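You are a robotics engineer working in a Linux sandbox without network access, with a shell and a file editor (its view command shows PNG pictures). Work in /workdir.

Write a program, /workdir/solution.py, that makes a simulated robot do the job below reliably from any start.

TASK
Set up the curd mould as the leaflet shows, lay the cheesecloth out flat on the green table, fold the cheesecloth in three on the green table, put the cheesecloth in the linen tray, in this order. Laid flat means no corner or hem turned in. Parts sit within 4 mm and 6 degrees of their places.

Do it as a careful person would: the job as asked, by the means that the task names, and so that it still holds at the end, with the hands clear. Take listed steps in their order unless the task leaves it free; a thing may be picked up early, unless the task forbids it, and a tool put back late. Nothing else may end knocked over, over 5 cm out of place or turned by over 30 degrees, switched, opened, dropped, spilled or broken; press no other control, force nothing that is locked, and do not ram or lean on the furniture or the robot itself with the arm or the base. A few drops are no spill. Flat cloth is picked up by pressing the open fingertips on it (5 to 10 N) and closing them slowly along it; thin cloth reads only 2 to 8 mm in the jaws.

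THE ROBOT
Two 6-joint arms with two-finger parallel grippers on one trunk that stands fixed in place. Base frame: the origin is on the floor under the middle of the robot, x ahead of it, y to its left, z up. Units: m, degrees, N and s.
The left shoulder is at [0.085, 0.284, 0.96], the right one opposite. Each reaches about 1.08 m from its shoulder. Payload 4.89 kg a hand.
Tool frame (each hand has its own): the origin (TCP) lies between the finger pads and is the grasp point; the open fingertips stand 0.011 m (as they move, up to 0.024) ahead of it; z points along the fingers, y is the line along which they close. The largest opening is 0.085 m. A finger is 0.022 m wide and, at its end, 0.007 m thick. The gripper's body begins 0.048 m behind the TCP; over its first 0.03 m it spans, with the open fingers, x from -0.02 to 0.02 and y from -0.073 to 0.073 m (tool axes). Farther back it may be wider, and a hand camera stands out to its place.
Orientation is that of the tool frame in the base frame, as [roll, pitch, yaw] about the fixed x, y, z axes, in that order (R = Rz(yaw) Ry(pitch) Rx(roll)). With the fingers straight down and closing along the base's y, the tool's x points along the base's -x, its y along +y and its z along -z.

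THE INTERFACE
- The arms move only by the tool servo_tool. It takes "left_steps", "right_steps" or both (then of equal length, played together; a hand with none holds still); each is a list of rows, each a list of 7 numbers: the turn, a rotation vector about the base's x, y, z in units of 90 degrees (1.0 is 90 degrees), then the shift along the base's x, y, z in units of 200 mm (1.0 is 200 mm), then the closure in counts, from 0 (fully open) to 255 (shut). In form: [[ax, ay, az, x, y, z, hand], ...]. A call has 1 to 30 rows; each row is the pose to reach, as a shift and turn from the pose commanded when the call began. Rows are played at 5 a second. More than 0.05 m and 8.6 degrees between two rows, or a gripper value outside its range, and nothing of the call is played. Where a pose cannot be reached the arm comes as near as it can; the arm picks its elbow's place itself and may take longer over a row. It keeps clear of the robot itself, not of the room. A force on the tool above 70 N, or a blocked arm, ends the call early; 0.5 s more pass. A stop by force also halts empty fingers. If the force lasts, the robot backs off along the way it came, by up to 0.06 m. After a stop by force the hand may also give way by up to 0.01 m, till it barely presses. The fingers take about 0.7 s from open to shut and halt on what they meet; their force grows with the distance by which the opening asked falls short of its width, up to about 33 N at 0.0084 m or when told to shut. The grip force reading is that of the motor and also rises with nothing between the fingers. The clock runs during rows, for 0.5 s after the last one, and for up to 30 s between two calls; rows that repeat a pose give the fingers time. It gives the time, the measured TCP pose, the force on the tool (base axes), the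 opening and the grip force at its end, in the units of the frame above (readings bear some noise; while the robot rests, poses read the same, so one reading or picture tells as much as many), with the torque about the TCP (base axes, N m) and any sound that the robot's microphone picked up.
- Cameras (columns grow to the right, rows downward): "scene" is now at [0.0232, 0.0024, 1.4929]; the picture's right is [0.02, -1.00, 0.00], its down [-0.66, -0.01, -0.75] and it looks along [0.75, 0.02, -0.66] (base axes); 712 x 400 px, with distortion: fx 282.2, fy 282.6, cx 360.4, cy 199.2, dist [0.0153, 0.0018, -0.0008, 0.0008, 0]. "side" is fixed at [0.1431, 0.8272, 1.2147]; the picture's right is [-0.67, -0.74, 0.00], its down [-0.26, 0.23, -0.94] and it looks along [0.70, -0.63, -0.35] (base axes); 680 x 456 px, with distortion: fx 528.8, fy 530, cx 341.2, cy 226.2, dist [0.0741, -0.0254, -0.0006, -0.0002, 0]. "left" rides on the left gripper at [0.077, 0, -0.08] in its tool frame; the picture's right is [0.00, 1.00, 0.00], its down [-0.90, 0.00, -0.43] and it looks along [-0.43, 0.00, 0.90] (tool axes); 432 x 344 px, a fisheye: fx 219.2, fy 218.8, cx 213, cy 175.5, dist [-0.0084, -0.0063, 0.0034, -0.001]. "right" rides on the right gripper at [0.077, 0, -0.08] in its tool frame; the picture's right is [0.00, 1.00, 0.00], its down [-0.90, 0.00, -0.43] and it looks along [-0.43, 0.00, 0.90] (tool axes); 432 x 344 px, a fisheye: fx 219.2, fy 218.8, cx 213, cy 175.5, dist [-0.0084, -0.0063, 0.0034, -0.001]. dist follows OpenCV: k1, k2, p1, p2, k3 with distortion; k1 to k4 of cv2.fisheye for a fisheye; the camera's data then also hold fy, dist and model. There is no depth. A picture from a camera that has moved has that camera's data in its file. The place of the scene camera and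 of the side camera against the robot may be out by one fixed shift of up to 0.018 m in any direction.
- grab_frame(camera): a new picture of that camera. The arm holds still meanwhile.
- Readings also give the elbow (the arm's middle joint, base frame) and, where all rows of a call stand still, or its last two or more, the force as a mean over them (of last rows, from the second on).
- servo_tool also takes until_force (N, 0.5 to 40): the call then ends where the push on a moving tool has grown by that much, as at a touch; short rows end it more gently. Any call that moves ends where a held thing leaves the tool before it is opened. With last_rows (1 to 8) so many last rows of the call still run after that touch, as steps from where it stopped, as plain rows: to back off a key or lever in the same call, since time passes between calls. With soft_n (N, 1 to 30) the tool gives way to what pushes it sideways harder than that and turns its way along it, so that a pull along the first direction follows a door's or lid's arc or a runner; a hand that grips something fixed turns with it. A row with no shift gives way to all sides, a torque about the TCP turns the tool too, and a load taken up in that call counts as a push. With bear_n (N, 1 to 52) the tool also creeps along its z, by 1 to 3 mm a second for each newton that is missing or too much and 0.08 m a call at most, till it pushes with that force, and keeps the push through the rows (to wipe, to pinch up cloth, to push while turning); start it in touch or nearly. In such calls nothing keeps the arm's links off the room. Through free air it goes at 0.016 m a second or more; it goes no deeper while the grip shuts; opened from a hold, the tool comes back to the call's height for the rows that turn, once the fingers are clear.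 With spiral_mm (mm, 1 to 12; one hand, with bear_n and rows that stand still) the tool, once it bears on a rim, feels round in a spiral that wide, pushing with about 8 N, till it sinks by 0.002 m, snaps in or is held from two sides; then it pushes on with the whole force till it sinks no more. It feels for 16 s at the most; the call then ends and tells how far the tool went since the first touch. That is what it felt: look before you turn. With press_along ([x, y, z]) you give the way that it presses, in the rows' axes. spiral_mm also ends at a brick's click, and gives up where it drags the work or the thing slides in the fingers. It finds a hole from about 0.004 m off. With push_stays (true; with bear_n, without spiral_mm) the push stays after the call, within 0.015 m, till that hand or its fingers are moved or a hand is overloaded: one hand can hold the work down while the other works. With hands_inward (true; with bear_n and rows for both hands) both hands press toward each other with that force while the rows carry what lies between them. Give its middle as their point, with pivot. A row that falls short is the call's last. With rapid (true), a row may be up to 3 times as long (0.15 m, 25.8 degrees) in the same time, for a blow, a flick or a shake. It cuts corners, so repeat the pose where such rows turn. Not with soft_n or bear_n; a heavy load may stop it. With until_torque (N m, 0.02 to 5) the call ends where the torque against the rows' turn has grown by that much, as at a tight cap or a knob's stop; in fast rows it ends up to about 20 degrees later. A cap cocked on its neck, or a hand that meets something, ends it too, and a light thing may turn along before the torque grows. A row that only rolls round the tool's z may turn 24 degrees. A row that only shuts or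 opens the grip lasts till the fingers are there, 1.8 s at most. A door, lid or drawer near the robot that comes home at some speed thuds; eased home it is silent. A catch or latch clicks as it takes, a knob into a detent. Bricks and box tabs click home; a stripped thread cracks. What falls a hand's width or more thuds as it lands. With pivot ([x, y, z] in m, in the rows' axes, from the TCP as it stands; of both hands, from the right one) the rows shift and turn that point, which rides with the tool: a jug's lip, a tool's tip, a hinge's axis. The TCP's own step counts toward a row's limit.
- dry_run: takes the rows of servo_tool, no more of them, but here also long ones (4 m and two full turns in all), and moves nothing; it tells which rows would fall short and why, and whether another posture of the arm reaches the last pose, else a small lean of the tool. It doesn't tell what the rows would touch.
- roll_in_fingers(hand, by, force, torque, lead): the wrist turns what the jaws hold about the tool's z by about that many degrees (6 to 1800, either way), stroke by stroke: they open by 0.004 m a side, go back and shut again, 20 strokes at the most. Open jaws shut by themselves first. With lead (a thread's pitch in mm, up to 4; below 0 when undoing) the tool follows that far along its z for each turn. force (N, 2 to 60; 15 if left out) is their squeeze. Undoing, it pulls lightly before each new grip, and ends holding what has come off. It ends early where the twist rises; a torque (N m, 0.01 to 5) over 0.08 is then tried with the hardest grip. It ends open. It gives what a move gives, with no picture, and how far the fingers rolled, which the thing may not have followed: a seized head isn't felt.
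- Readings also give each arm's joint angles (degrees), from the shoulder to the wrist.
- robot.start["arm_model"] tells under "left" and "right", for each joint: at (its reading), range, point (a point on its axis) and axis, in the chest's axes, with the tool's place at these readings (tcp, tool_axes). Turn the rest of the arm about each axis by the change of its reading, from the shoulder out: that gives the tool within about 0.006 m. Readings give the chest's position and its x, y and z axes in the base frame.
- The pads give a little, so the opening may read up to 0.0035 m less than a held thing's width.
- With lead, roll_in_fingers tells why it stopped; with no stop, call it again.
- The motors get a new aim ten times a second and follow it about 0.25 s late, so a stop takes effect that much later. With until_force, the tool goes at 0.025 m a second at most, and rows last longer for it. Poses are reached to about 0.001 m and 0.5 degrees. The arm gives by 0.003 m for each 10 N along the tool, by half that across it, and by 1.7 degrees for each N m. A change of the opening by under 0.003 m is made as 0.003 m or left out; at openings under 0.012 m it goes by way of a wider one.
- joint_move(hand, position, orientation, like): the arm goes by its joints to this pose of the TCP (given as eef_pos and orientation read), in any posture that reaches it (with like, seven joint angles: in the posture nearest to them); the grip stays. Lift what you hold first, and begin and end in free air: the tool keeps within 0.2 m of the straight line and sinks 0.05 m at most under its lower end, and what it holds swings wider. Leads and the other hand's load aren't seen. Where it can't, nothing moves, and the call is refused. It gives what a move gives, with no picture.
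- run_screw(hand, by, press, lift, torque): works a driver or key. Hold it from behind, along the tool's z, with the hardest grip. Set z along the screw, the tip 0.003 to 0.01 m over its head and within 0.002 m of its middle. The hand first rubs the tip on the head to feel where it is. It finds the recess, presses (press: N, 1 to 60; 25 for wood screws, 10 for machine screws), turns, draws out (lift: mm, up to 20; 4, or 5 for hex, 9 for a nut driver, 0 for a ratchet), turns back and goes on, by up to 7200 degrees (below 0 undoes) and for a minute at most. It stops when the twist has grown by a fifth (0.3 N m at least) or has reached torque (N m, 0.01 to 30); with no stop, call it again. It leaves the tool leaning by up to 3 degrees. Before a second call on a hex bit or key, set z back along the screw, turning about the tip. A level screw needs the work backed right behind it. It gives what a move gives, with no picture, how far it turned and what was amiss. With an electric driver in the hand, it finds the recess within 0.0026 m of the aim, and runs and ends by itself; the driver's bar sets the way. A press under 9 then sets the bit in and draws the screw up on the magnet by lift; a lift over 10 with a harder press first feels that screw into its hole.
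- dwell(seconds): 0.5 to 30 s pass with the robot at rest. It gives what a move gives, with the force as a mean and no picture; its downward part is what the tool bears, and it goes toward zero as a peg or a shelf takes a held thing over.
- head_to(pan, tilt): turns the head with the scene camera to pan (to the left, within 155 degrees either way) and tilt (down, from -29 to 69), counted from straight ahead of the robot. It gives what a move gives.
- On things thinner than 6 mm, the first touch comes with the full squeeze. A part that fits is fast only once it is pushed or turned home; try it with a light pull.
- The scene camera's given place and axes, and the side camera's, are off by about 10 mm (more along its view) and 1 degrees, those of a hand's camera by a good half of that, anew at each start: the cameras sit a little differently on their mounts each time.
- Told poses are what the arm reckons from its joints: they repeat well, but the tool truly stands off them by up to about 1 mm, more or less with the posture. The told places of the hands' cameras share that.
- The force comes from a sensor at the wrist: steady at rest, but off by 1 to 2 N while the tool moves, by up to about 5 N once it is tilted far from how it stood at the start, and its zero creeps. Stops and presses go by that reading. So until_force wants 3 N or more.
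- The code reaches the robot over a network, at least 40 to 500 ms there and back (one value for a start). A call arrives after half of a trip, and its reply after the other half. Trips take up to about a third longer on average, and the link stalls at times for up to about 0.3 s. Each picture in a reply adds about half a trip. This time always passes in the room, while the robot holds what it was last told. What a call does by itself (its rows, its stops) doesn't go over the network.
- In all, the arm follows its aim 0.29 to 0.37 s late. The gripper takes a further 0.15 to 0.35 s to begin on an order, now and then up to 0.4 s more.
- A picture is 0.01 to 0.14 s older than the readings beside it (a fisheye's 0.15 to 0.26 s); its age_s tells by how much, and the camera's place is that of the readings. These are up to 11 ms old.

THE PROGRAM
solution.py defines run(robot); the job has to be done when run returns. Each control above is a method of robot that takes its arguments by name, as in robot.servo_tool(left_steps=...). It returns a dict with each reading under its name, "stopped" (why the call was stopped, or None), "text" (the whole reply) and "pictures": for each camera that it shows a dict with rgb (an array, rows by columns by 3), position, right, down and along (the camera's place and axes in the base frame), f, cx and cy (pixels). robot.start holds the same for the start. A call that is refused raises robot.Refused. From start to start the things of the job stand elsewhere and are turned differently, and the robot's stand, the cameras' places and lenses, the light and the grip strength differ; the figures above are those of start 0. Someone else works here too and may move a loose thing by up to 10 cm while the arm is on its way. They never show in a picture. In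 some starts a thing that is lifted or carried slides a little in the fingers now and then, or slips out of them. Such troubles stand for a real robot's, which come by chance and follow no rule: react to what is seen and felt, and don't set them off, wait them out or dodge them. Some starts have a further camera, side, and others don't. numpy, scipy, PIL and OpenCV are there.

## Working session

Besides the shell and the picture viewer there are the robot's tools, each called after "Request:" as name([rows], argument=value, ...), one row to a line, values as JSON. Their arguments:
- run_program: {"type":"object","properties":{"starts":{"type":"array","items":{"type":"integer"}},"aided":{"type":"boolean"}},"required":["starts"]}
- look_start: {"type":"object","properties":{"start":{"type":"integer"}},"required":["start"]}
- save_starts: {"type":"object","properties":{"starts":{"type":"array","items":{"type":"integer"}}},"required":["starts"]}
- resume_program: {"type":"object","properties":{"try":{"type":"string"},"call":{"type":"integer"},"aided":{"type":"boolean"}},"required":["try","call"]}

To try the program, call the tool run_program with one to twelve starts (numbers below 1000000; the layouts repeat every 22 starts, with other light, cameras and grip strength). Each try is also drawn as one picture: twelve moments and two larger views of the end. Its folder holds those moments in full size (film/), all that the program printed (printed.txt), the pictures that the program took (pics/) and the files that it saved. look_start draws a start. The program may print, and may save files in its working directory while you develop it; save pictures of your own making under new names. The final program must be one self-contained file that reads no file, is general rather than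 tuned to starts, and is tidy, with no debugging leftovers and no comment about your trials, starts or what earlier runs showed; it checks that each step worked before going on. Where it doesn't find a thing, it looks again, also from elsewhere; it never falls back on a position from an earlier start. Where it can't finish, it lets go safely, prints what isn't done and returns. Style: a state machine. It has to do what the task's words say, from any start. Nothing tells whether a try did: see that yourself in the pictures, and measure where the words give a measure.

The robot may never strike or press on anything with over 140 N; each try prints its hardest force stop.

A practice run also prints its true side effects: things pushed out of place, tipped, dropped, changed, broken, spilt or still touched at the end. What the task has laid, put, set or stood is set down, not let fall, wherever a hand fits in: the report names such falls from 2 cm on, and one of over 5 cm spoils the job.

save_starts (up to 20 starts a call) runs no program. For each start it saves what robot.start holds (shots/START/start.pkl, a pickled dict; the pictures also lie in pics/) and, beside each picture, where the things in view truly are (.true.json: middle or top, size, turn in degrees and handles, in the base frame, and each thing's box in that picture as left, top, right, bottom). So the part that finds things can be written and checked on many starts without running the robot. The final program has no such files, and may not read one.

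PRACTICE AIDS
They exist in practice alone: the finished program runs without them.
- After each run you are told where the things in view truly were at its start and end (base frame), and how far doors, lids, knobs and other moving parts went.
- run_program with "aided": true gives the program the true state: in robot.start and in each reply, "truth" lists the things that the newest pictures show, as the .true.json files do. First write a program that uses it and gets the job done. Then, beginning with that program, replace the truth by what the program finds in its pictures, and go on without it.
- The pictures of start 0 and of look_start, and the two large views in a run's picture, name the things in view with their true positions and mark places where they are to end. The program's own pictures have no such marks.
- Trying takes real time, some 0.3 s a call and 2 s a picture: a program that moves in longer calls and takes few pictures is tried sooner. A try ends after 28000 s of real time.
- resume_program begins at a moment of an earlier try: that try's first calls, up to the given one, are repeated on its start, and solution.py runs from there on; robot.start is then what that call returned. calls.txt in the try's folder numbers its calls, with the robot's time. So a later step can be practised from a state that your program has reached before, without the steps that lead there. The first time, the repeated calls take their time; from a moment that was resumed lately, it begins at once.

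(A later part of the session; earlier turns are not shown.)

```bash
cd /workdir; cat dev/src/a0_head.py dev/src/d1_cloth.py dev/src/e1_room.py
```

```text
import collections
import contextlib
import itertools
import re

import cv2
import numpy as np
from scipy import ndimage
from scipy.optimize import least_squares
from scipy.spatial.transform import Rotation as Rot


def unit(vector):
    vector = np.asarray(vector, float)
    return vector / (np.linalg.norm(vector, axis=-1, keepdims=True) + 1e-12)


def size(vector):
    return np.linalg.norm(vector, axis=-1)


def heading(degrees):
    """The level unit vector at this angle from x."""
    return np.stack([np.cos(np.radians(degrees)), np.sin(np.radians(degrees))], -1)


def bearing(vector):
    return np.degrees(np.arctan2(vector[1], vector[0]))


def left_of(vector):
    return np.stack([-vector[..., 1], vector[..., 0]], -1)


def wrap(degrees, period=360):
    return (degrees + period / 2) % period - period / 2


# ---------------------------------------------------------------- the cloth in a picture

CLOTH = 0.316                            # the cheesecloth's side
MARGIN = (0.031, 0.049)                  # the first blue line runs this far inside a hem


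class Vertex:
    """A point that juts out of the cloth's outline, with how much it looks like one of the cloth's own corners."""

    def __init__(self, xy, arms, likeness, height=0.0):
        self.xy, self.arms, self.likeness, self.height = xy, arms, likeness, height
        self.inward = unit(arms[0] + arms[1])
        self.angle = np.degrees(np.arccos(np.clip(arms[0] @ arms[1], -1, 1)))
        self.stubborn = False            # whether it is a corner that stays turned in


class Sight:
    """The cloth as one view shows it, drawn on a chart at the table's level."""

    def __init__(self, view, chart, hidden):
        self.view, self.chart = view, chart
        colours, self.seen = view.sample(chart.points)
        colours = cv2.GaussianBlur(colours, (0, 0), 0.8)
        red, green, blue = np.moveaxis(colours, -1, 0)
        hue = not_table(colours)
        self.bare = self.seen & ((np.abs(hue) < 0.13) | (hue > 0.56)) & (blue / green < GREEN[2] + 0.1)
        pale = self.seen & ~hidden & ((blue - GREEN[2] * green) / (green + 15) > 0.085) & (red < 1.2 * green)
        pale = ndimage.binary_opening(ndimage.binary_closing(pale, iterations=2), iterations=2)
        labels, count = ndimage.label(pale)
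        areas = np.bincount(labels.ravel(), minlength=2)[1:] * chart.step ** 2
        self.mask = ndimage.binary_fill_holes(labels == 1 + np.argmax(areas)) if count else pale
        self.area = self.mask.sum() * chart.step ** 2
        self.blueness = (blue - red) / (blue + red)
        self.outline = np.zeros((0, 2))
        self.vertices = []
        if self.area > 0.002:
            self.blueness -= np.percentile(self.blueness[self.mask], 35)
            self.outline = self.trace()
            self.vertices = self.find_vertices()

    def trace(self):
        """The outline, a point every millimetre."""
        contours = cv2.findContours(self.mask.astype(np.uint8), cv2.RETR_EXTERNAL, cv2.CHAIN_APPROX_NONE)[0]
        points = ndimage.gaussian_filter1d(self.chart.place(max(contours, key=len)[:, 0]), 1.2, axis=0, mode='wrap')
        length = np.r_[0, np.cumsum(size(np.diff(points, axis=0)))]
        return np.stack([np.interp(np.arange(0, length[-1], 0.001), length, points[:, k]) for k in (0, 1)], -1)

    def find_vertices(self):
        points = self.outline
        back, ahead = np.roll(points, 16, axis=0) - points, np.roll(points, -16, axis=0) - points
        sharpness = np.sum(unit(back) * unit(ahead), axis=1)
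        sharpness[self.chart.read(self.mask, points + 0.006 * unit(unit(back) + unit(ahead))) < 0.5] = -1
        peaks = (sharpness == ndimage.maximum_filter1d(sharpness, 25, mode='wrap')) & (sharpness > -0.8)
        return [self.vertex(index) for index in np.flatnonzero(peaks) if self.shows(points[index])]

    def shows(self, xy):
        return self.chart.read(self.seen, xy + 0.015 * heading(np.arange(0, 360, 45))).min() > 0.5

    def raised(self, xy, heights):
        """Where what shows at xy on the chart truly is, if it stands so high over the table."""
        return xy + np.outer(heights, self.view.place[:2] - xy) / (self.view.place[2] - self.chart.z)

    def vertex(self, index):
        tip, arms, middles, bends = self.outline[index], [], [], []
        for way in (-1, 1):
            side = self.outline.take(index + way * np.arange(5, 27), axis=0, mode='wrap')
            arm = np.linalg.svd(side - side.mean(axis=0))[2][0]
            arms.append(arm * np.sign(arm @ (side.mean(axis=0) - tip)))
            middles.append(side.mean(axis=0))
            bends.append(np.std(side @ left_of(arm)))
        vertex = Vertex(tip, arms, 0.0)
        if 60 < vertex.angle < 120:
            reach = np.linalg.solve(np.transpose([arms[0], -arms[1]]), middles[1] - middles[0])
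            meet = middles[0] + reach[0] * arms[0]
            shape = (np.exp(-((vertex.angle - 90) / 20) ** 2) * np.exp(-(max(bends) / 0.0014) ** 2)
                     * np.exp(-(max(size(meet - tip) - 0.0035, 0) / 0.003) ** 2))
            lines = [self.line_inside(meet, a, b) for a, b in (arms, arms[::-1])]
            vertex = Vertex(meet if size(meet - tip) < 0.007 else tip, arms,
                            shape * self.plain(meet, arms) * (0.15 + 0.3 * sum(lines) + 0.25 * min(lines)))
        return vertex

    def line_inside(self, tip, hem, across):
        """How clearly (0 to 1) a blue line runs beside a hem at the cloth's margin."""
        depths = np.arange(0.022, 0.058, 0.001)
        places = tip + depths[:, None, None] * across + np.arange(0.005, 0.026, 0.002)[None, :, None] * hem
        profile = np.mean((self.chart.read(self.blueness, places) * self.chart.read(self.mask, places)), axis=1)
        ridge = profile[7:-7] - np.maximum(profile[:-14], profile[14:])
        return float(np.clip(ridge[(depths[7:-7] > MARGIN[0]) & (depths[7:-7] < MARGIN[1])].max() / 0.05, 0, 1))

    def plain(self, tip, arms):
        """How free of blue (0 to 1) the square between a corner and its first lines is."""
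        steps = np.arange(0.004, 0.027, 0.002)
        places = tip + steps[:, None, None] * arms[0] + steps[None, :, None] * arms[1]
        return float(np.clip(1.5 - np.percentile(self.chart.read(self.blueness, places), 93) / 0.04, 0, 1))


class Cloth:
    """The cloth as several views show it together: its footprint, and its vertices with their heights."""

    def __init__(self, sights):
        self.sights, self.chart = sights, sights[0].chart
        shown, denied = (np.any(layers, axis=0) for layers in
                         zip(*((sight.mask, sight.bare & ~sight.mask) for sight in sights)))
        self.mask = shown & ~denied
        self.area = self.mask.sum() * self.chart.step ** 2
        self.share = self.area / CLOTH ** 2
        self.found = self.area > 0.002
        if self.found:
            self.points = self.chart.xy[self.mask]
            self.middle = self.points.mean(axis=0)
            self.box = cv2.boxPoints(cv2.minAreaRect(self.points.astype(np.float32))).astype(float)
            self.sides = size(self.box - np.roll(self.box, 1, axis=0))[:2]
            self.vertices = self.merge_vertices()

    def merge_vertices(self):
        heights = np.arange(0, 0.05, 0.002)
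        left = sorted(((vertex, sight, sight.raised(vertex.xy, heights)) for sight in self.sights
                       for vertex in sight.vertices), key=lambda entry: (-round(entry[0].likeness, 1), entry[0].angle))
        merged = []
        while left:
            vertex, sight, ray = left.pop(0)
            misses = np.array([np.min([size(entry[2] - ray) for entry in left if entry[1] is other]
                                      + [np.full(len(heights), 0.008)], axis=0) for other in self.sights])
            k = np.argmin(misses.sum(axis=0) + 0.04 * heights)
            same = [(vertex, sight, ray)] + [entry for entry in left if size(entry[2][k] - ray[k]) < 0.008]
            left = [entry for entry in left if size(entry[2][k] - ray[k]) >= 0.008]
            best = sorted([entry[0].likeness for entry in same] + [0.0])[-2:]
            if all(size(ray[k] - other.xy) > 0.015 for other in merged):
                merged.append(Vertex(np.mean([entry[2][k] for entry in same], axis=0), vertex.arms, np.mean(best), heights[k]))
        return merged

    def corners(self):
        """Its outermost points toward the corners of the box round it, in their order."""
        depths = self.points @ unit(unit(self.box - np.roll(self.box, 1, 0)) + unit(self.box - np.roll(self.box, -1, 0))).T
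        tips = [self.points[depth > depth.max() - 0.003].mean(axis=0) for depth in depths.T]
        return [Vertex(tip, [unit(tips[i - 1] - tip), unit(tips[i - 3] - tip)],
                       max([vertex.likeness for vertex in self.vertices if size(vertex.xy - tip) < 0.012], default=0.0))
                for i, tip in enumerate(tips)]

    def hem(self, far):
        """The two corners of its near or far side, by the hand on whose side they lie."""
        corners = sorted(self.corners(), key=lambda corner: corner.xy[0], reverse=far)[:2]
        return dict(zip(HANDS, sorted(corners, key=lambda corner: -corner.xy[1])))

    def hems(self):
        """Its four sides, each as its corners by the hand that can bring them round to the front or the back."""
        corners = self.corners()
        for ends in zip(corners, corners[1:] + corners[:1]):
            inward = unit(self.middle - (ends[0].xy + ends[1].xy) / 2)
            leftward = left_of(inward) * (1 if inward[0] > -0.4 else -1)
            yield dict(zip(HANDS, sorted(ends, key=lambda corner: -corner.xy @ leftward)))

    def frame(self):
        """The middle of the box round it, the box's axis that points most ahead, and its length and width."""
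        sides = sorted(self.box[1:3] - self.box[:2], key=lambda side: -abs(unit(side)[0]))
        return self.box.mean(axis=0), unit(sides[0]) * np.sign(sides[0][0]), *size(np.array(sides))

    def is_sheet(self, share):
        """Whether it is four-sided and shows at least this share of its square."""
        return self.share > share and self.area > 0.72 * self.sides.prod()

    def flaw(self, corner):
        """Above 0 where a corner is turned in: it falls short of its place, or its tip is blunt."""
        outward = unit(corner.xy - self.middle)
        depths = self.points @ outward
        breadth = np.ptp(self.points[depths > depths.max() - 0.008] @ left_of(outward))
        return max(0.641 * CLOTH - size(corner.xy - self.middle), (breadth - 0.039) / 4)

    def all_but_flat(self):
        """Whether it lies open but for a corner or two."""
        return self.share > 0.88 and self.area > 0.84 * self.sides.prod()

    def lies_flat(self):
        """Whether it covers its whole square, with no corner turned in."""
        return self.share > 0.96 and max(map(self.flaw, self.corners())) < 0

    def lies_folded(self, fill):
        """Whether it is a strip a third as wide as it is long, which fills this share of the box round it."""
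        return (0.28 < self.sides.min() / CLOTH < 0.405 and abs(self.sides.max() - CLOTH) < 0.035
                and 0.27 < self.share < 0.39 and self.area > fill * self.sides.prod())

# ---------------------------------------------------------------- the table and what stands on it

USUAL_LEVEL = 0.74                       # only to aim the first look; the table's height is then felt
LOOKOUTS = {'left': [(0.80, 0.30), (0.72, 0.42), (0.76, 0.10), (0.86, 0.40)],
            'right': [(0.80, -0.27), (0.74, -0.45), (0.74, -0.05), (0.84, -0.35)]}
TOPS = {'board': 0.026, 'mould': 0.058, 'follower': 0.045, 'tray': 0.03}
TRAY_INSIDE, TRAY_FLOOR = np.array([0.192, 0.097]), 0.006     # half its inner length and width; its floor's height
PARTS = ('mould', 'follower')
WATCHER = {'board': 'left', 'mould': 'left', 'follower': 'left', 'tray': 'right'}


class Missing(Exception):
    """Something can't be found or reached."""


class Room:
    """What is known of the table and the things on it, and the looks that find them."""

    def __init__(self, arms):
        self.arms = arms
        self.level = USUAL_LEVEL
        self.mounts = {hand: np.zeros(6) for hand in HANDS}
        self.things = {}
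        self.leaflet = []
        self.edge = self.end = None      # x of the table's near edge, y of its left end

    def view(self, hand):
        return View(self.arms.picture(hand), self.mounts[hand])

    def hover(self, hand, xy, height, yaw=0.0):
        """A pose with open fingers over a place, leaning as far as reach and the wall at the table's end ask."""
        lean = 0.0 if self.end is None else np.clip(200 * (xy[1] - self.end + 0.17), 0, 30)
        pose = reaching(hand, Pose([*xy, self.level + height], yaw, (0, lean)))
        if pose is None:
            raise Missing('a place is out of reach')
        return pose

    def rest(self, hand):
        return Pose([0.56, 0.4 * SIDE[hand], self.level + 0.28])

    def route(self, poses, height=0.14):
        """The legs to poses by way of free air: straight, or along x and y in turn where the arms would meet."""
        starts, ends = ({hand: pose.at_height(max(pose.tip[2], self.level + height)) for hand, pose in both.items()}
                        for both in ({hand: self.arms.pose(hand) for hand in poses}, poses))
        if len(poses) == 1:
            return [starts, ends, poses]
        bends = [{hand: pose.but(tip=np.where(kept, starts[hand].tip, pose.tip)) for hand, pose in ends.items()}
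                 for kept in ([0, 0, 0], [0, 1, 0], [1, 0, 0])]
        return max(([starts, bend, ends, poses] for bend in bends), key=lambda legs: min(gap_along(legs), 0.02))

    def travel(self, poses, height=0.14):
        self.arms.go(*self.route(poses, height))

    def feel_level(self):
        """Touch a bare spot of the table to learn its height."""
        self.travel({hand: self.hover(hand, LOOKOUTS[hand][0], 0.31) for hand in HANDS})
        chart = Chart(0.5, 0.9, -0.6, 0.1, self.level, 0.005)
        bare = ndimage.distance_transform_edt(np.pad(ndimage.binary_closing(
            colour_layers(self.view('right'), chart)[0], iterations=2), 1))[1:-1, 1:-1] * chart.step
        if bare.max() < 0.05:
            raise Missing('no bare spot on the table')
        above = self.hover('right', chart.xy[np.unravel_index(np.argmax(bare), bare.shape)], 0.07).but(opening=SHUT)
        self.travel({'right': above})
        if not self.arms.go({'right': above.shifted(z=-0.14), 'step': 0.005}, until_force=4):
            raise Missing('the table')
        self.arms.stay(['right'], 3, bear_n=4, press_along=[0, 0, -1])
        self.level = self.arms.pose('right').tip[2]
        self.arms.go({'right': above})

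    def pictures_round(self, hand, xy, height, ahead):
        """Pictures of a place from three sides."""
        pictures = []
        for yaw in (-85, 0, 85):
            self.travel({hand: self.hover(hand, xy + ahead * heading(yaw), height, yaw)}, height)
            pictures.append(self.arms.picture(hand))
        return pictures

    def calibrate(self, kind):
        """Find a thing from above, then learn the camera's place on the hand by looking at it from three sides."""
        hand = WATCHER[kind]
        height, ahead = (0.12, 0.025) if kind == 'board' else (0.24, 0.0)
        for lookout in LOOKOUTS[hand]:
            self.travel({hand: self.hover(hand, lookout, 0.31)})
            overview = self.arms.picture(hand)
            for guess in guesses(kind, View(overview), self.level, count=1):
                pictures = [overview, *self.pictures_round(hand, guess.xy, height, ahead)]
                thing, error = fit_outline(guess, pictures, np.zeros(6), calibrate=True)
                if thing.seen > 0.45:
                    self.things[kind], self.mounts[hand] = thing, error
                    return View(overview, error)
        raise Missing('the ' + kind)

    def measure_table(self, view):
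        """The table's near edge and left end, and where the leaflet stands."""
        chart = Chart(0.4, 1.15, view.place[1] - 0.45, view.place[1] + 0.6, self.level, 0.003)
        table, _, white, _ = colour_layers(view, chart)
        table = ndimage.binary_opening(table, iterations=2)
        self.edge = float(np.median(chart.xy[np.argmax(table, axis=0), 0, 0][table.any(axis=0)]))
        self.end = float(np.percentile(chart.xy[table][:, 1], 99.8))
        for mould in guesses('mould', view, self.level):
            white &= ~self.covered(view, chart, [mould], 0.012)
        labels = ndimage.label(ndimage.binary_opening(white, iterations=1))[0]
        for label in range(1, labels.max() + 1):
            points = chart.xy[labels == label]
            front = np.percentile(points[:, 0], 1)
            foot = points[points[:, 0] < front + 0.025, 1]
            if np.ptp(foot) > 0.12 and front > self.things['board'].xy[0] and foot.max() > self.things['board'].xy[1]:
                self.leaflet += [Solid([front + 0.1 + back, foot.min() + 0.25], self.level + top, (0.1, 0.25))
                                 for back, top in ((0.0, 0.09), (0.03, 0.18), (0.06, 0.27))]

    def covered(self, view, chart, things, margin):
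        """The part of a chart that things hide from a view."""
        hidden = np.zeros(chart.xy.shape[:2], np.uint8)
        for thing in things:
            flat = view.on_level(thing.placed(SHAPES[thing.kind]), chart.z)[:, :2]
            cv2.fillConvexPoly(hidden, cv2.convexHull(np.int32((flat - chart.origin)[:, ::-1] / chart.step)), 1)
        return ndimage.distance_transform_edt(1 - hidden) * chart.step < margin if things else hidden > 0

    def refit(self, thing, picture, play=STANDING):
        return fit_outline(thing, [picture], self.mounts[WATCHER[thing.kind]], play)[0]

    def find(self, kind):
        """Look for a thing on the table: where it was, then from the lookouts, and last from close above it."""
        hand = WATCHER[kind]
        height, ahead = (0.26, 0.0) if kind == 'tray' else (0.13, 0.035)
        lookouts = list(LOOKOUTS[hand])
        thing = self.things.pop(kind, None) if kind in PARTS else self.things.get(kind)
        for _ in range(8):
            if thing is None and not lookouts:
                break
            self.travel({hand: self.hover(hand, lookouts.pop(0), 0.31) if thing is None
                         else self.hover(hand, thing.xy + [ahead, 0], height)}, 0.13)
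            was, thing = thing, spot(kind, self.arms.picture(hand), self.mounts[hand], self.level)
            if was is not None and thing is not None and size(thing.xy - was.xy) < 0.03:
                if kind in PARTS and min(solid.beside(thing.xy) for solid in self.solids(PARTS)) < 0.035:
                    break
                self.things[kind] = thing
                return thing
        if kind in PARTS:
            return self.find_propped(kind)
        raise Missing('the ' + kind)

    def find_propped(self, kind):
        """Look from several sides for a part that lies on or against the board."""
        board, mount = self.things['board'], self.mounts['left']
        self.travel({'left': self.hover('left', board.xy + [0.03, 0], 0.24)})
        guess = guess_propped(kind, self.view('left'), board, self.leaflet)
        pictures = [{**picture, 'propped': True} for picture in self.pictures_round('left', guess.xy, 0.15, 0.03)]
        outward = unit(guess.xy - board.xy)
        tips = [guess.moved(np.r_[shift * outward, rise, tilt * left_of(outward), 0])
                for shift, rise, tilt in ((0, 0, 0), (0, 0.01, 0), (-0.008, 0, 0.3), (0, 0.02, 0.6))]
        thing = max((fit_outline(tip, pictures, mount, FREE)[0] for tip in tips), key=lambda fit: fit.seen)
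        if thing.seen < 0.45 or thing.tilt > 50:
            raise Missing('the ' + kind)
        self.things[kind] = thing
        return thing

    def free_spot(self, kind):
        """The place on the table, left of the lane, with room for a part that is nearest to where it was."""
        places = Chart(self.edge + 0.07, self.edge + 0.33, self.lane()[1] + 0.05, self.end - 0.08, self.level, 0.01).xy.reshape(-1, 2)
        gaps = np.min([solid.beside(places) for solid in self.solids([kind])], axis=0)
        return np.r_[places[np.argmax(10 * np.minimum(gaps, 0.065) - size(places - self.things[kind].xy))], self.level]

    def solids(self, without=()):
        """What the hands have to keep off."""
        solids = list(self.leaflet)
        for kind, thing in self.things.items():
            if kind in without:
                continue
            top, half = thing.foot[2] + TOPS[kind], SHAPES[kind][:, :2].max(axis=0)
            if kind == 'follower':
                solids += [Solid(thing.xy, top, radius=0.013), Solid(thing.xy, thing.foot[2] + 0.013, radius=half[0])]
            elif kind == 'tray':
                solids += [Solid(thing.placed([*(side * way * (half + TRAY_INSIDE) / 2), 0])[:2], top,
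                                 np.where(way, (half - TRAY_INSIDE) / 2, half), thing.yaw)
                           for way in np.eye(2) for side in (-1, 1)]
            else:
                solids.append(Solid(thing.xy, top, radius=half[0]) if kind == 'mould' else Solid(thing.xy, top, half, thing.yaw))
        return solids

    def inside_tray(self, xy):
        """How far places lie within the tray's rim."""
        tray = self.things['tray']
        return -Solid(tray.xy, 0.0, TRAY_INSIDE, tray.yaw).beside(xy)

    def floor(self, xy):
        return self.level + TRAY_FLOOR * (self.inside_tray(xy) > 0)

    def on_free_table(self, cloth):
        """Whether the cloth stays behind the table's edge and off the things on it."""
        return (cloth.points[:, 0].min() > self.edge + 0.008 and self.inside_tray(cloth.middle) < 0
                and min(solid.beside(cloth.points).min() for solid in self.solids()) > 0)

    def allows(self, hand, pose, without=()):
        return pose is not None and within_reach(hand, pose) and room_for(pose, self.solids(without), self.level) > 0.004

    def toward(self, hand, start, aim):
        """The pose farthest along the way from start to aim that things leave room for."""
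        way = [start.toward(aim, share) for share in np.linspace(0, 1, 21)[1:]]
        return [start, *itertools.takewhile(lambda pose: room_for(pose, self.solids(), self.level) > 0.002, way)][-1]

    def lane(self):
        """The y of the right and left bounds of the free stretch of table between the tray and the board."""
        tray, board = (self.things[kind].placed(SHAPES[kind])[:, 1] for kind in ('tray', 'board'))
        return tray.max(), board.min()

    def sight(self, hand, chart):
        view = self.view(hand)
        hidden = self.covered(view, chart, [self.things[kind] for kind in ('mould',) if kind in self.things], 0.006)
        for solid in self.leaflet[:1]:
            hidden |= solid.beside(chart.xy) < 0.012
        hidden |= (chart.xy[..., 0] < self.edge - 0.002) | (chart.xy[..., 1] < self.things['tray'].xy[1] - 0.14)
        return Sight(view, chart, hidden)

    def look_from(self, stations, y, z):
        """The cloth as the hands see it from stations (a place for each hand, and a height), charted round y."""
        chart = Chart(self.edge - 0.03, self.edge + 0.55, y - 0.36, y + 0.36, z + 0.001, 0.00125)
        sights = []
        for places, height in stations:
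            self.travel({hand: self.hover(hand, xy, height) for hand, xy in places.items()})
            sights += [self.sight(hand, chart) for hand in places]
        return Cloth(sights)

    def look_along(self, y):
        """Look at the table with both hands, from its far and from its near part."""
        return self.look_from([({hand: [self.edge + ahead, y + 0.11 * SIDE[hand]] for hand in HANDS}, height)
                               for ahead, height in ((0.31, 0.17), (0.13, 0.17), (0.2, 0.29))], y, self.level)

    def look_in_tray(self):
        self.travel({'left': self.rest('left')})
        tray = self.things['tray']
        cloth = self.look_from([({'right': tray.xy + offset}, height) for offset, height in
                                (([0.1, 0.04], 0.18), ([-0.08, -0.04], 0.18), ([0, 0], 0.29))],
                               tray.xy[1], self.level + TRAY_FLOOR)
        if (again := self.refit(tray, cloth.sights[-1].view.picture)).seen > 0.6:
            self.things['tray'] = again
        return cloth

    def look_at_cloth(self):
        """Look for the cloth in the lane, then in the tray, then round the board."""
        cloth = self.look_along(np.mean(self.lane()))
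        if not cloth.found or self.inside_tray(cloth.middle) > 0:
            cloth = self.look_in_tray()
        if not cloth.found:
            cloth = self.look_along(self.lane()[1])
        if not cloth.found:
            raise Missing('the cheesecloth')
        return cloth
```

```bash
cd /workdir; cat dev/src/c1_arms.py dev/src/f1_parts.py; awk 'length>133{print FILENAME": "FNR": "length}' dev/src/*.py
```

```text
# ---------------------------------------------------------------- arms

HANDS = ('left', 'right')
SIDE = {'left': 1, 'right': -1}
OTHER = {'left': 'right', 'right': 'left'}
TIP = 0.0237                             # the shut fingertips stand this far ahead of the TCP
OPEN, SHUT = 0.085, -0.01
FINGERS_DOWN = Rot.from_euler('xyz', [180, 0, 180], degrees=True)
PRESS, STROKE = (dict(bear_n=force, press_along=[0, 0, -1]) for force in (7, 4))


class Blocked(Exception):
    """An arm didn't get where it was sent."""


class Slipped(Blocked):
    """A hand lost what it held."""


class Pose:
    """A hand's pose: where its shut fingertips are, its yaw (0: closing along y, camera toward the robot),
    the level direction in which the fingers lean (its length in degrees), and the opening."""

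    def __init__(self, tip, yaw=0.0, lean=(0.0, 0.0), opening=OPEN):
        self.tip, self.yaw, self.lean, self.opening = np.array(tip, float), yaw, np.array(lean, float), opening
        self.turn = (Rot.from_rotvec([self.lean[1], -self.lean[0], 0], degrees=True)
                     * Rot.from_euler('z', yaw, degrees=True) * FINGERS_DOWN)
        self.along = self.turn.apply([0, 0, 1])
        self.tcp = self.tip - TIP * self.along

    @staticmethod
    def of(tcp, turn, opening, near_yaw):
        along = turn.apply([0, 0, 1])
        lean = unit(along[:2]) * np.degrees(np.arccos(min(-along[2], 1.0)))
        yaw = np.degrees((Pose(tcp, 0, lean).turn.inv() * turn).as_rotvec()[2])
        return Pose(tcp + TIP * along, near_yaw + wrap(-yaw - near_yaw), lean, opening)

    def but(self, **changes):
        return Pose(**{**dict(tip=self.tip, yaw=self.yaw, lean=self.lean, opening=self.opening), **changes})

    def shifted(self, xy=(0, 0), z=0.0):
        return self.but(tip=self.tip + [*xy, z])

    def at_height(self, z):
        return self.but(tip=[*self.tip[:2], z])

    def toward(self, other, share):
        return Pose(*(a + (b - a) * share for a, b in ((self.tip, other.tip), (self.yaw, other.yaw),
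                                                       (self.lean, other.lean), (self.opening, other.opening))))

    def balls(self):
        """The hand as balls: their middles and radii. The first four are the fingers."""
        half = max(self.opening, 0) / 2
        balls = np.array([[0, half + 0.003, 0.012, 0.011], [0, -half - 0.003, 0.012, 0.011],
                          [0, half + 0.013, -0.02, 0.015], [0, -half - 0.013, -0.02, 0.015],
                          [0, 0.053, -0.063, 0.022], [0, -0.053, -0.063, 0.022], [0.08, 0, -0.095, 0.028],
                          [0, 0, -0.1, 0.045], [0, 0, -0.16, 0.05], [0, 0, -0.22, 0.055]])
        return self.tcp + self.turn.apply(balls[:, :3]), balls[:, 3]


def shoulder(hand):
    """Where the arm's first two axes cross."""
    return np.array([0.06, 0.42 * SIDE[hand], 0.96])


def wrist_joints(hand, pose):
    """Where the three wrist joints are, from the hand inward, and the bearing of the plane in which the arm bends."""
    last = pose.tcp - 0.242 * pose.along
    out = last - shoulder(hand)
    plane = bearing(out) + SIDE[hand] * np.degrees(np.arcsin(min(0.134 / size(out[:2]), 1.0)))
    across = np.r_[heading(plane + 90), 0]
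    middle = last - 0.1 * unit(np.cross(pose.along, across))
    return last, middle, middle - across * (out @ across), plane


def within_reach(hand, pose, stretch=0.8):
    """Whether the elbow stays bent and the last joint off its stops."""
    _, _, first, plane = wrist_joints(hand, pose)
    return size(first - shoulder(hand)) < stretch and abs(pose.yaw - plane) < 160


def reaching(hand, pose, level=False, stretch=0.8):
    """The pose with the least lean that the arm reaches, or None. With level, the fingertips stay equally high."""
    outward = unit((pose.tip - shoulder(hand))[:2])
    way = heading(pose.yaw) * np.sign(heading(pose.yaw) @ outward) if level else outward
    for lean in range(0, 27 if level else 66, 2):
        leaned = pose.but(lean=pose.lean + way * lean)
        if within_reach(hand, leaned, stretch):
            return leaned
    return None


def arm_balls(hand, pose):
    """The hand, the wrist and the forearm as balls."""
    last, middle, first, plane = wrist_joints(hand, pose)
    back = shoulder(hand) - first
    upward = np.cross(np.r_[heading(plane + 90), 0], unit(back))
    elbow = first + 0.48 * back + upward * np.sqrt(max(0.408 ** 2 - (size(back) / 2) ** 2, 0))
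    chain = [last, last - 0.03 * pose.along, (last + middle) / 2, middle, middle + 0.3 * (middle - last),
             *np.linspace(middle, first, 3)[1:], *np.linspace(first, elbow, 8)[1:]]
    middles, radii = pose.balls()
    return np.r_[middles, chain], np.r_[radii, np.full(len(chain), 0.055)]


def gap_between(poses):
    """The least gap between the two arms."""
    (a, radius_a), (b, radius_b) = (arm_balls(hand, poses[hand]) for hand in HANDS)
    return (size(a[:, None] - b) - radius_a[:, None] - radius_b).min()


def gap_along(legs):
    """The least gap between the two arms on their way through these poses."""
    return min(gap_between({hand: a[hand].toward(b[hand], share) for hand in HANDS})
               for a, b in zip(legs, legs[1:]) for share in (0.2, 0.4, 0.6, 0.8, 1))


def kept_apart(poses, level=False):
    """The poses, with the hands leaning away from each other as far as the arms need and reach; or None."""
    if None in poses.values():
        return None
    leaned = dict(poses)
    for _ in range(13):
        if gap_between(leaned) > 0.014:
            return leaned
        for hand, pose in leaned.items():
            way = unit((poses[OTHER[hand]].tip - pose.tip)[:2])
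            way = heading(pose.yaw) * np.sign(heading(pose.yaw) @ way) if level else way
            if within_reach(hand, further := pose.but(lean=pose.lean + 2 * way)):
                leaned[hand] = further
    return None


class Solid:
    """An upright block with rounded corners that the hands keep off."""

    def __init__(self, xy, top, half=(0.0, 0.0), yaw=0.0, radius=0.0):
        self.xy, self.top, self.half, self.yaw, self.radius = np.array(xy), top, np.array(half), yaw, radius

    def beside(self, xy):
        """How far places lie outside its footprint."""
        local = np.abs((np.asarray(xy) - self.xy) @ heading(np.array([self.yaw, self.yaw + 90])).T) - self.half
        return size(np.maximum(local, 0)) + np.minimum(local.max(axis=-1), 0) - self.radius

    def distance(self, points):
        beyond = np.stack([self.beside(points[:, :2]), points[:, 2] - self.top], -1)
        return size(np.maximum(beyond, 0)) + np.minimum(beyond.max(axis=-1), 0)


def room_for(pose, solids, level):
    """The least gap between the hand and the solids, or between its body and the table."""
    middles, radii = pose.balls()
    return min([(solid.distance(middles) - radii).min() for solid in solids] + [(middles[:, 2] - radii)[4:].min() - level])


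class Arms:
    """Moves the hands through poses and keeps the newest readings."""

    def __init__(self, robot):
        self.robot, self.reading = robot, robot.start
        self.tints = {hand: [] for hand in HANDS}
        self.yaws = {hand: 0.0 for hand in HANDS}
        self.openings = {hand: SHUT if self.width(hand) < 0.013 else self.width(hand) for hand in HANDS}

    def width(self, hand):
        return self.reading[hand + '_width']

    def holds(self, hand):
        return self.openings[hand] < 0 and self.width(hand) > 0.001

    def force(self, hand):
        return np.array(self.reading[hand + '_wrist_force'])

    def pose(self, hand):
        turn = Rot.from_euler('xyz', self.reading[hand + '_orientation'], degrees=True)
        return Pose.of(np.array(self.reading[hand + '_eef_pos']), turn, self.openings[hand], self.yaws[hand])

    def picture(self, hand):
        picture = self.robot.grab_frame(camera=hand)['pictures'][hand]
        self.tints[hand].append(table_tint(picture['rgb']))
        return {**picture, 'rgb': balanced(picture['rgb'], np.median(self.tints[hand], axis=0)), 'shut': self.width(hand) < 0.04}

    def go(self, *legs, **options):
        """Play legs, each a dict of poses by hand, with 'step' (m a row) and 'rows' (at least) if wanted.
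        A hand leans where it wouldn't reach otherwise.
        Returns whether a touch asked for by until_force ended it."""
        hands = [hand for hand in HANDS if any(hand in leg for leg in legs)]
        path = [{hand: self.pose(hand) for hand in hands}]
        for leg in legs:
            aims = {hand: leg.get(hand, path[-1][hand]) for hand in hands}
            ends = {hand: (path[-1][hand], reaching(hand, aim, stretch=0.808) or aim) for hand, aim in aims.items()}
            rows = max(leg.get('rows', 1), *(int(np.ceil(max(
                max(size(b.tip - a.tip), size(b.tcp - a.tcp)) / leg.get('step', 0.044),
                np.hypot(b.yaw - a.yaw, size(b.lean - a.lean)) / 7.5))) for a, b in ends.values()))
            path += [{hand: a.toward(b, (i + 1) / rows) for hand, (a, b) in ends.items()} for i in range(rows)]
        for first in range(1, len(path), 30):
            holding = [hand for hand in hands if self.holds(hand)]
            stopped, missed = self.play(path[first:first + 30], options)
            if 'left the tool' in stopped:
                if any(self.width(hand) <= 0.001 for hand in holding):
                    raise Slipped(stopped)
                row = re.search(r'row (\d+)', stopped)
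                return self.go(*path[min(first + (int(row[1]) if row else 29), len(path) - 1):], **options)
            if stopped and 'until_force' in options:
                return True
            if stopped or missed > 0.015:
                raise Blocked(stopped or 'out of reach')
        return False

    def play(self, path, options):
        """Play rows of poses. Returns why they were stopped, if they were, and how far the hands fell short."""
        steps = {}
        for hand in path[0]:
            now = self.pose(hand)
            steps[hand + '_steps'] = [
                [*map(float, (row[hand].turn * now.turn.inv()).as_rotvec(degrees=True) / 90),
                 *map(float, (row[hand].tcp - now.tcp) / 0.2),
                 float(np.interp(row[hand].opening, [SHUT, 0.005, 0.036, 0.0675, OPEN], [255, 217, 148, 54, 0]))]
                for row in path]
        self.reading = self.robot.servo_tool(**steps, **options)
        stopped, missed = self.reading['stopped'] or '', 0.0
        for hand, aim in path[-1].items():
            cut_short = stopped and abs(aim.opening - self.openings[hand]) > 0.005
            self.yaws[hand], self.openings[hand] = aim.yaw, self.width(hand) if cut_short else aim.opening
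            off = self.pose(hand).tip - aim.tip
            missed = max(missed, size(off[:2] if 'bear_n' in options else off))
        return stopped, missed

    def stay(self, hands, rows, **options):
        return self.go({**{hand: self.pose(hand) for hand in hands}, 'rows': rows}, **options)

# ---------------------------------------------------------------- setting up the mould

class Fitter:
    """Takes a part of the curd mould with the left hand and sets it into the part below it."""

    SEATS = {'mould': ('board', 0.018), 'follower': ('mould', 0.0375)}     # the part below, the seat's height in it
    SLACK = {'mould': 0.0045, 'follower': 0.011}                           # how far above its seat it may stop
    WIDTHS = {'mould': (0.003, 0.012), 'follower': (0.017, 0.032)}         # what the jaws read when they hold it

    def __init__(self, room):
        self.room, self.arms = room, room.arms

    def holds(self, kind):
        low, high = self.WIDTHS[kind]
        return low < self.arms.width('left') < high

    def grips(self, thing):
        """Ways to take it, the best first: the mould by its wall, the follower by its knob."""
        lean = -thing.tilt * unit(thing.up[:2])
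        for turn in (0, -30, 30, -60, 60, -90, 90, -120, 120, 180):
            if thing.kind == 'mould':
                out = unit(np.cross(np.r_[heading(turn), 0], thing.up))
                yield Pose(thing.foot + 0.041 * (thing.up + out), wrap(turn, 180), lean - 7.5 * out[:2], 0.034)
            elif abs(turn) <= 90:
                yield Pose(thing.placed([0, 0, 0.018]), turn, lean, 0.055)

    def take(self, thing):
        """Grip it and lift it a little. Returns whether it is in the hand."""
        grip = next((grip for grip in self.grips(thing) if self.room.allows('left', grip, [thing.kind])), None)
        if grip is None:
            raise Missing('a way to grip the ' + thing.kind)
        above = grip.but(tip=grip.tip + 0.04 * thing.up)
        self.room.travel({'left': above.but(opening=OPEN)}, 0.13)
        propped = thing.tilt > 2
        again = self.room.refit(thing, {**self.arms.picture('left'), 'propped': propped}, LOOSE if propped else STANDING)
        if again.seen < 0.4 or size(again.xy - thing.xy) > 0.005:
            return False
        self.arms.go({'left': above, 'rows': 2})
        if not self.arms.go({'left': grip, 'step': 0.005}, until_force=5):
            self.arms.go({'left': grip.but(opening=SHUT), 'rows': 3}, {'rows': 2})
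            if self.holds(thing.kind):
                self.in_hand = grip, thing
                self.arms.go({'left': grip.but(opening=SHUT).shifted(z=0.012), 'step': 0.006})
                if self.holds(thing.kind):
                    return True
        self.release(grip.opening)
        return False

    def held(self):
        """Where the part in the hand is now."""
        (then, thing), now = self.in_hand, self.arms.pose('left')
        turn = now.turn * then.turn.inv()
        return Thing(thing.kind, now.tcp + turn.apply(thing.foot - then.tcp), turn * thing.turn)

    def pose_for(self, foot):
        """The hand's pose that holds the part upright with its foot there."""
        thing, now = self.held(), self.arms.pose('left')
        turn = Rot.from_rotvec(np.cross(thing.up, [0, 0, 1]))
        return Pose.of(foot + turn.apply(now.tcp - thing.foot), turn * now.turn, SHUT, now.yaw)

    def carry(self, base):
        """Bring the part low over what lies on the way, till it hangs just over its base."""
        thing = self.held()
        solids = self.room.solids([thing.kind])[len(self.room.leaflet):]
        way = np.linspace(thing.xy, base.xy, max(2, int(size(base.xy - thing.xy) / 0.01)))
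        heights = np.max([np.where(solid.beside(way) < 0.06, solid.top, self.room.level) for solid in solids], axis=0)
        heights = ndimage.maximum_filter1d(heights, 3) + 0.011
        legs = [{'left': self.pose_for(np.r_[way[i], z]), 'step': 0.025}
                for i in range(len(way) - 1) if i == 0 or heights[i] != heights[i + 1]
                for z in (heights[i], heights[i + 1])]
        self.arms.go(*legs, {'left': self.pose_for(np.r_[base.xy, heights[-1]]), 'step': 0.025})

    def set_into(self, kind):
        """With the part in the hand: line it up over its base by sight, lower it till it stands, and let go."""
        base_kind, seat = self.SEATS[kind]
        for _ in range(5 if kind == 'mould' else 2):
            base = self.room.things[base_kind]
            self.carry(base)
            if not self.holds(kind):
                break
            picture = self.arms.picture('left')
            if kind == 'mould' and (thing := self.room.refit(self.held(), picture, LOOSE)).seen > 0.65:
                self.in_hand = self.arms.pose('left'), thing
            again = self.room.refit(base, picture)
            if again.seen < 0.2 or size(again.xy - base.xy) > 0.005:
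                break
            if size(self.held().xy - base.xy) > 0.004:
                continue
            over = self.pose_for(np.r_[base.xy, base.foot[2] + TOPS[base_kind] + 0.005])
            self.arms.go({'left': over})
            self.arms.go({'left': self.pose_for(base.foot + [0, 0, seat - 0.008]), 'step': 0.003}, until_force=4)
            if self.holds(kind) and self.held().foot[2] < base.foot[2] + seat + self.SLACK[kind]:
                self.room.things[kind] = self.held()
                self.release()
                return True
        self.put_down(kind)
        return False

    def put_down(self, kind):
        """Stand what the hand may still hold on a free spot of the table."""
        if self.holds(kind):
            spot = Thing(kind, self.room.free_spot(kind))
            self.carry(spot)
            self.arms.go({'left': self.pose_for(spot.foot - [0, 0, 0.015]), 'step': 0.004}, until_force=4)
            self.room.things[kind] = spot
        self.release()

    def release(self, opening=None):
        now = self.arms.pose('left')
        now = now.but(opening=opening or max(self.arms.width('left'), 0.008) + 0.022)
        self.arms.go({'left': now, 'rows': 3}, {'rows': 2}, {'left': now.but(tip=now.tip - 0.06 * now.along), 'step': 0.02})

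    def look_at_seat(self):
        """Look at the board from above. Returns the picture, and the mould if it is on the board, else None."""
        board = self.room.things['board']
        for _ in range(3):
            self.room.travel({'left': self.room.hover('left', board.xy + [0.04, 0], 0.16)}, 0.13)
            picture = self.arms.picture('left')
            again = self.room.refit(board, picture)
            if again.seen > 0.3 and size(again.xy - board.xy) < 0.005:
                break
            board = self.room.find('board')
        else:
            raise Missing('the board')
        mould = self.room.refit(Thing('mould', again.foot + [0, 0, self.SEATS['mould'][1]]), picture)
        self.room.things['board'] = again
        if mould.seen < 0.55:
            return picture, None
        self.room.things['mould'] = mould
        return picture, mould

    def covered(self, picture, mould):
        """Whether the follower lies within the mould: wood all round inside the rim, and the rim all white."""
        view = View(picture, self.room.mounts['left'])
        inside, rim = (not_table(view.sample(mould.placed(circle(*ring))[None])[0]) for ring in ((0.028, 0.05), (0.0445, 0.058)))
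        return np.mean(inside > 0.55) > 0.9 and np.mean(rim < 0.55) > 0.9
dev/src/e1_room.py: 161: 134
dev/src/g1_handler.py: 78: 137
```

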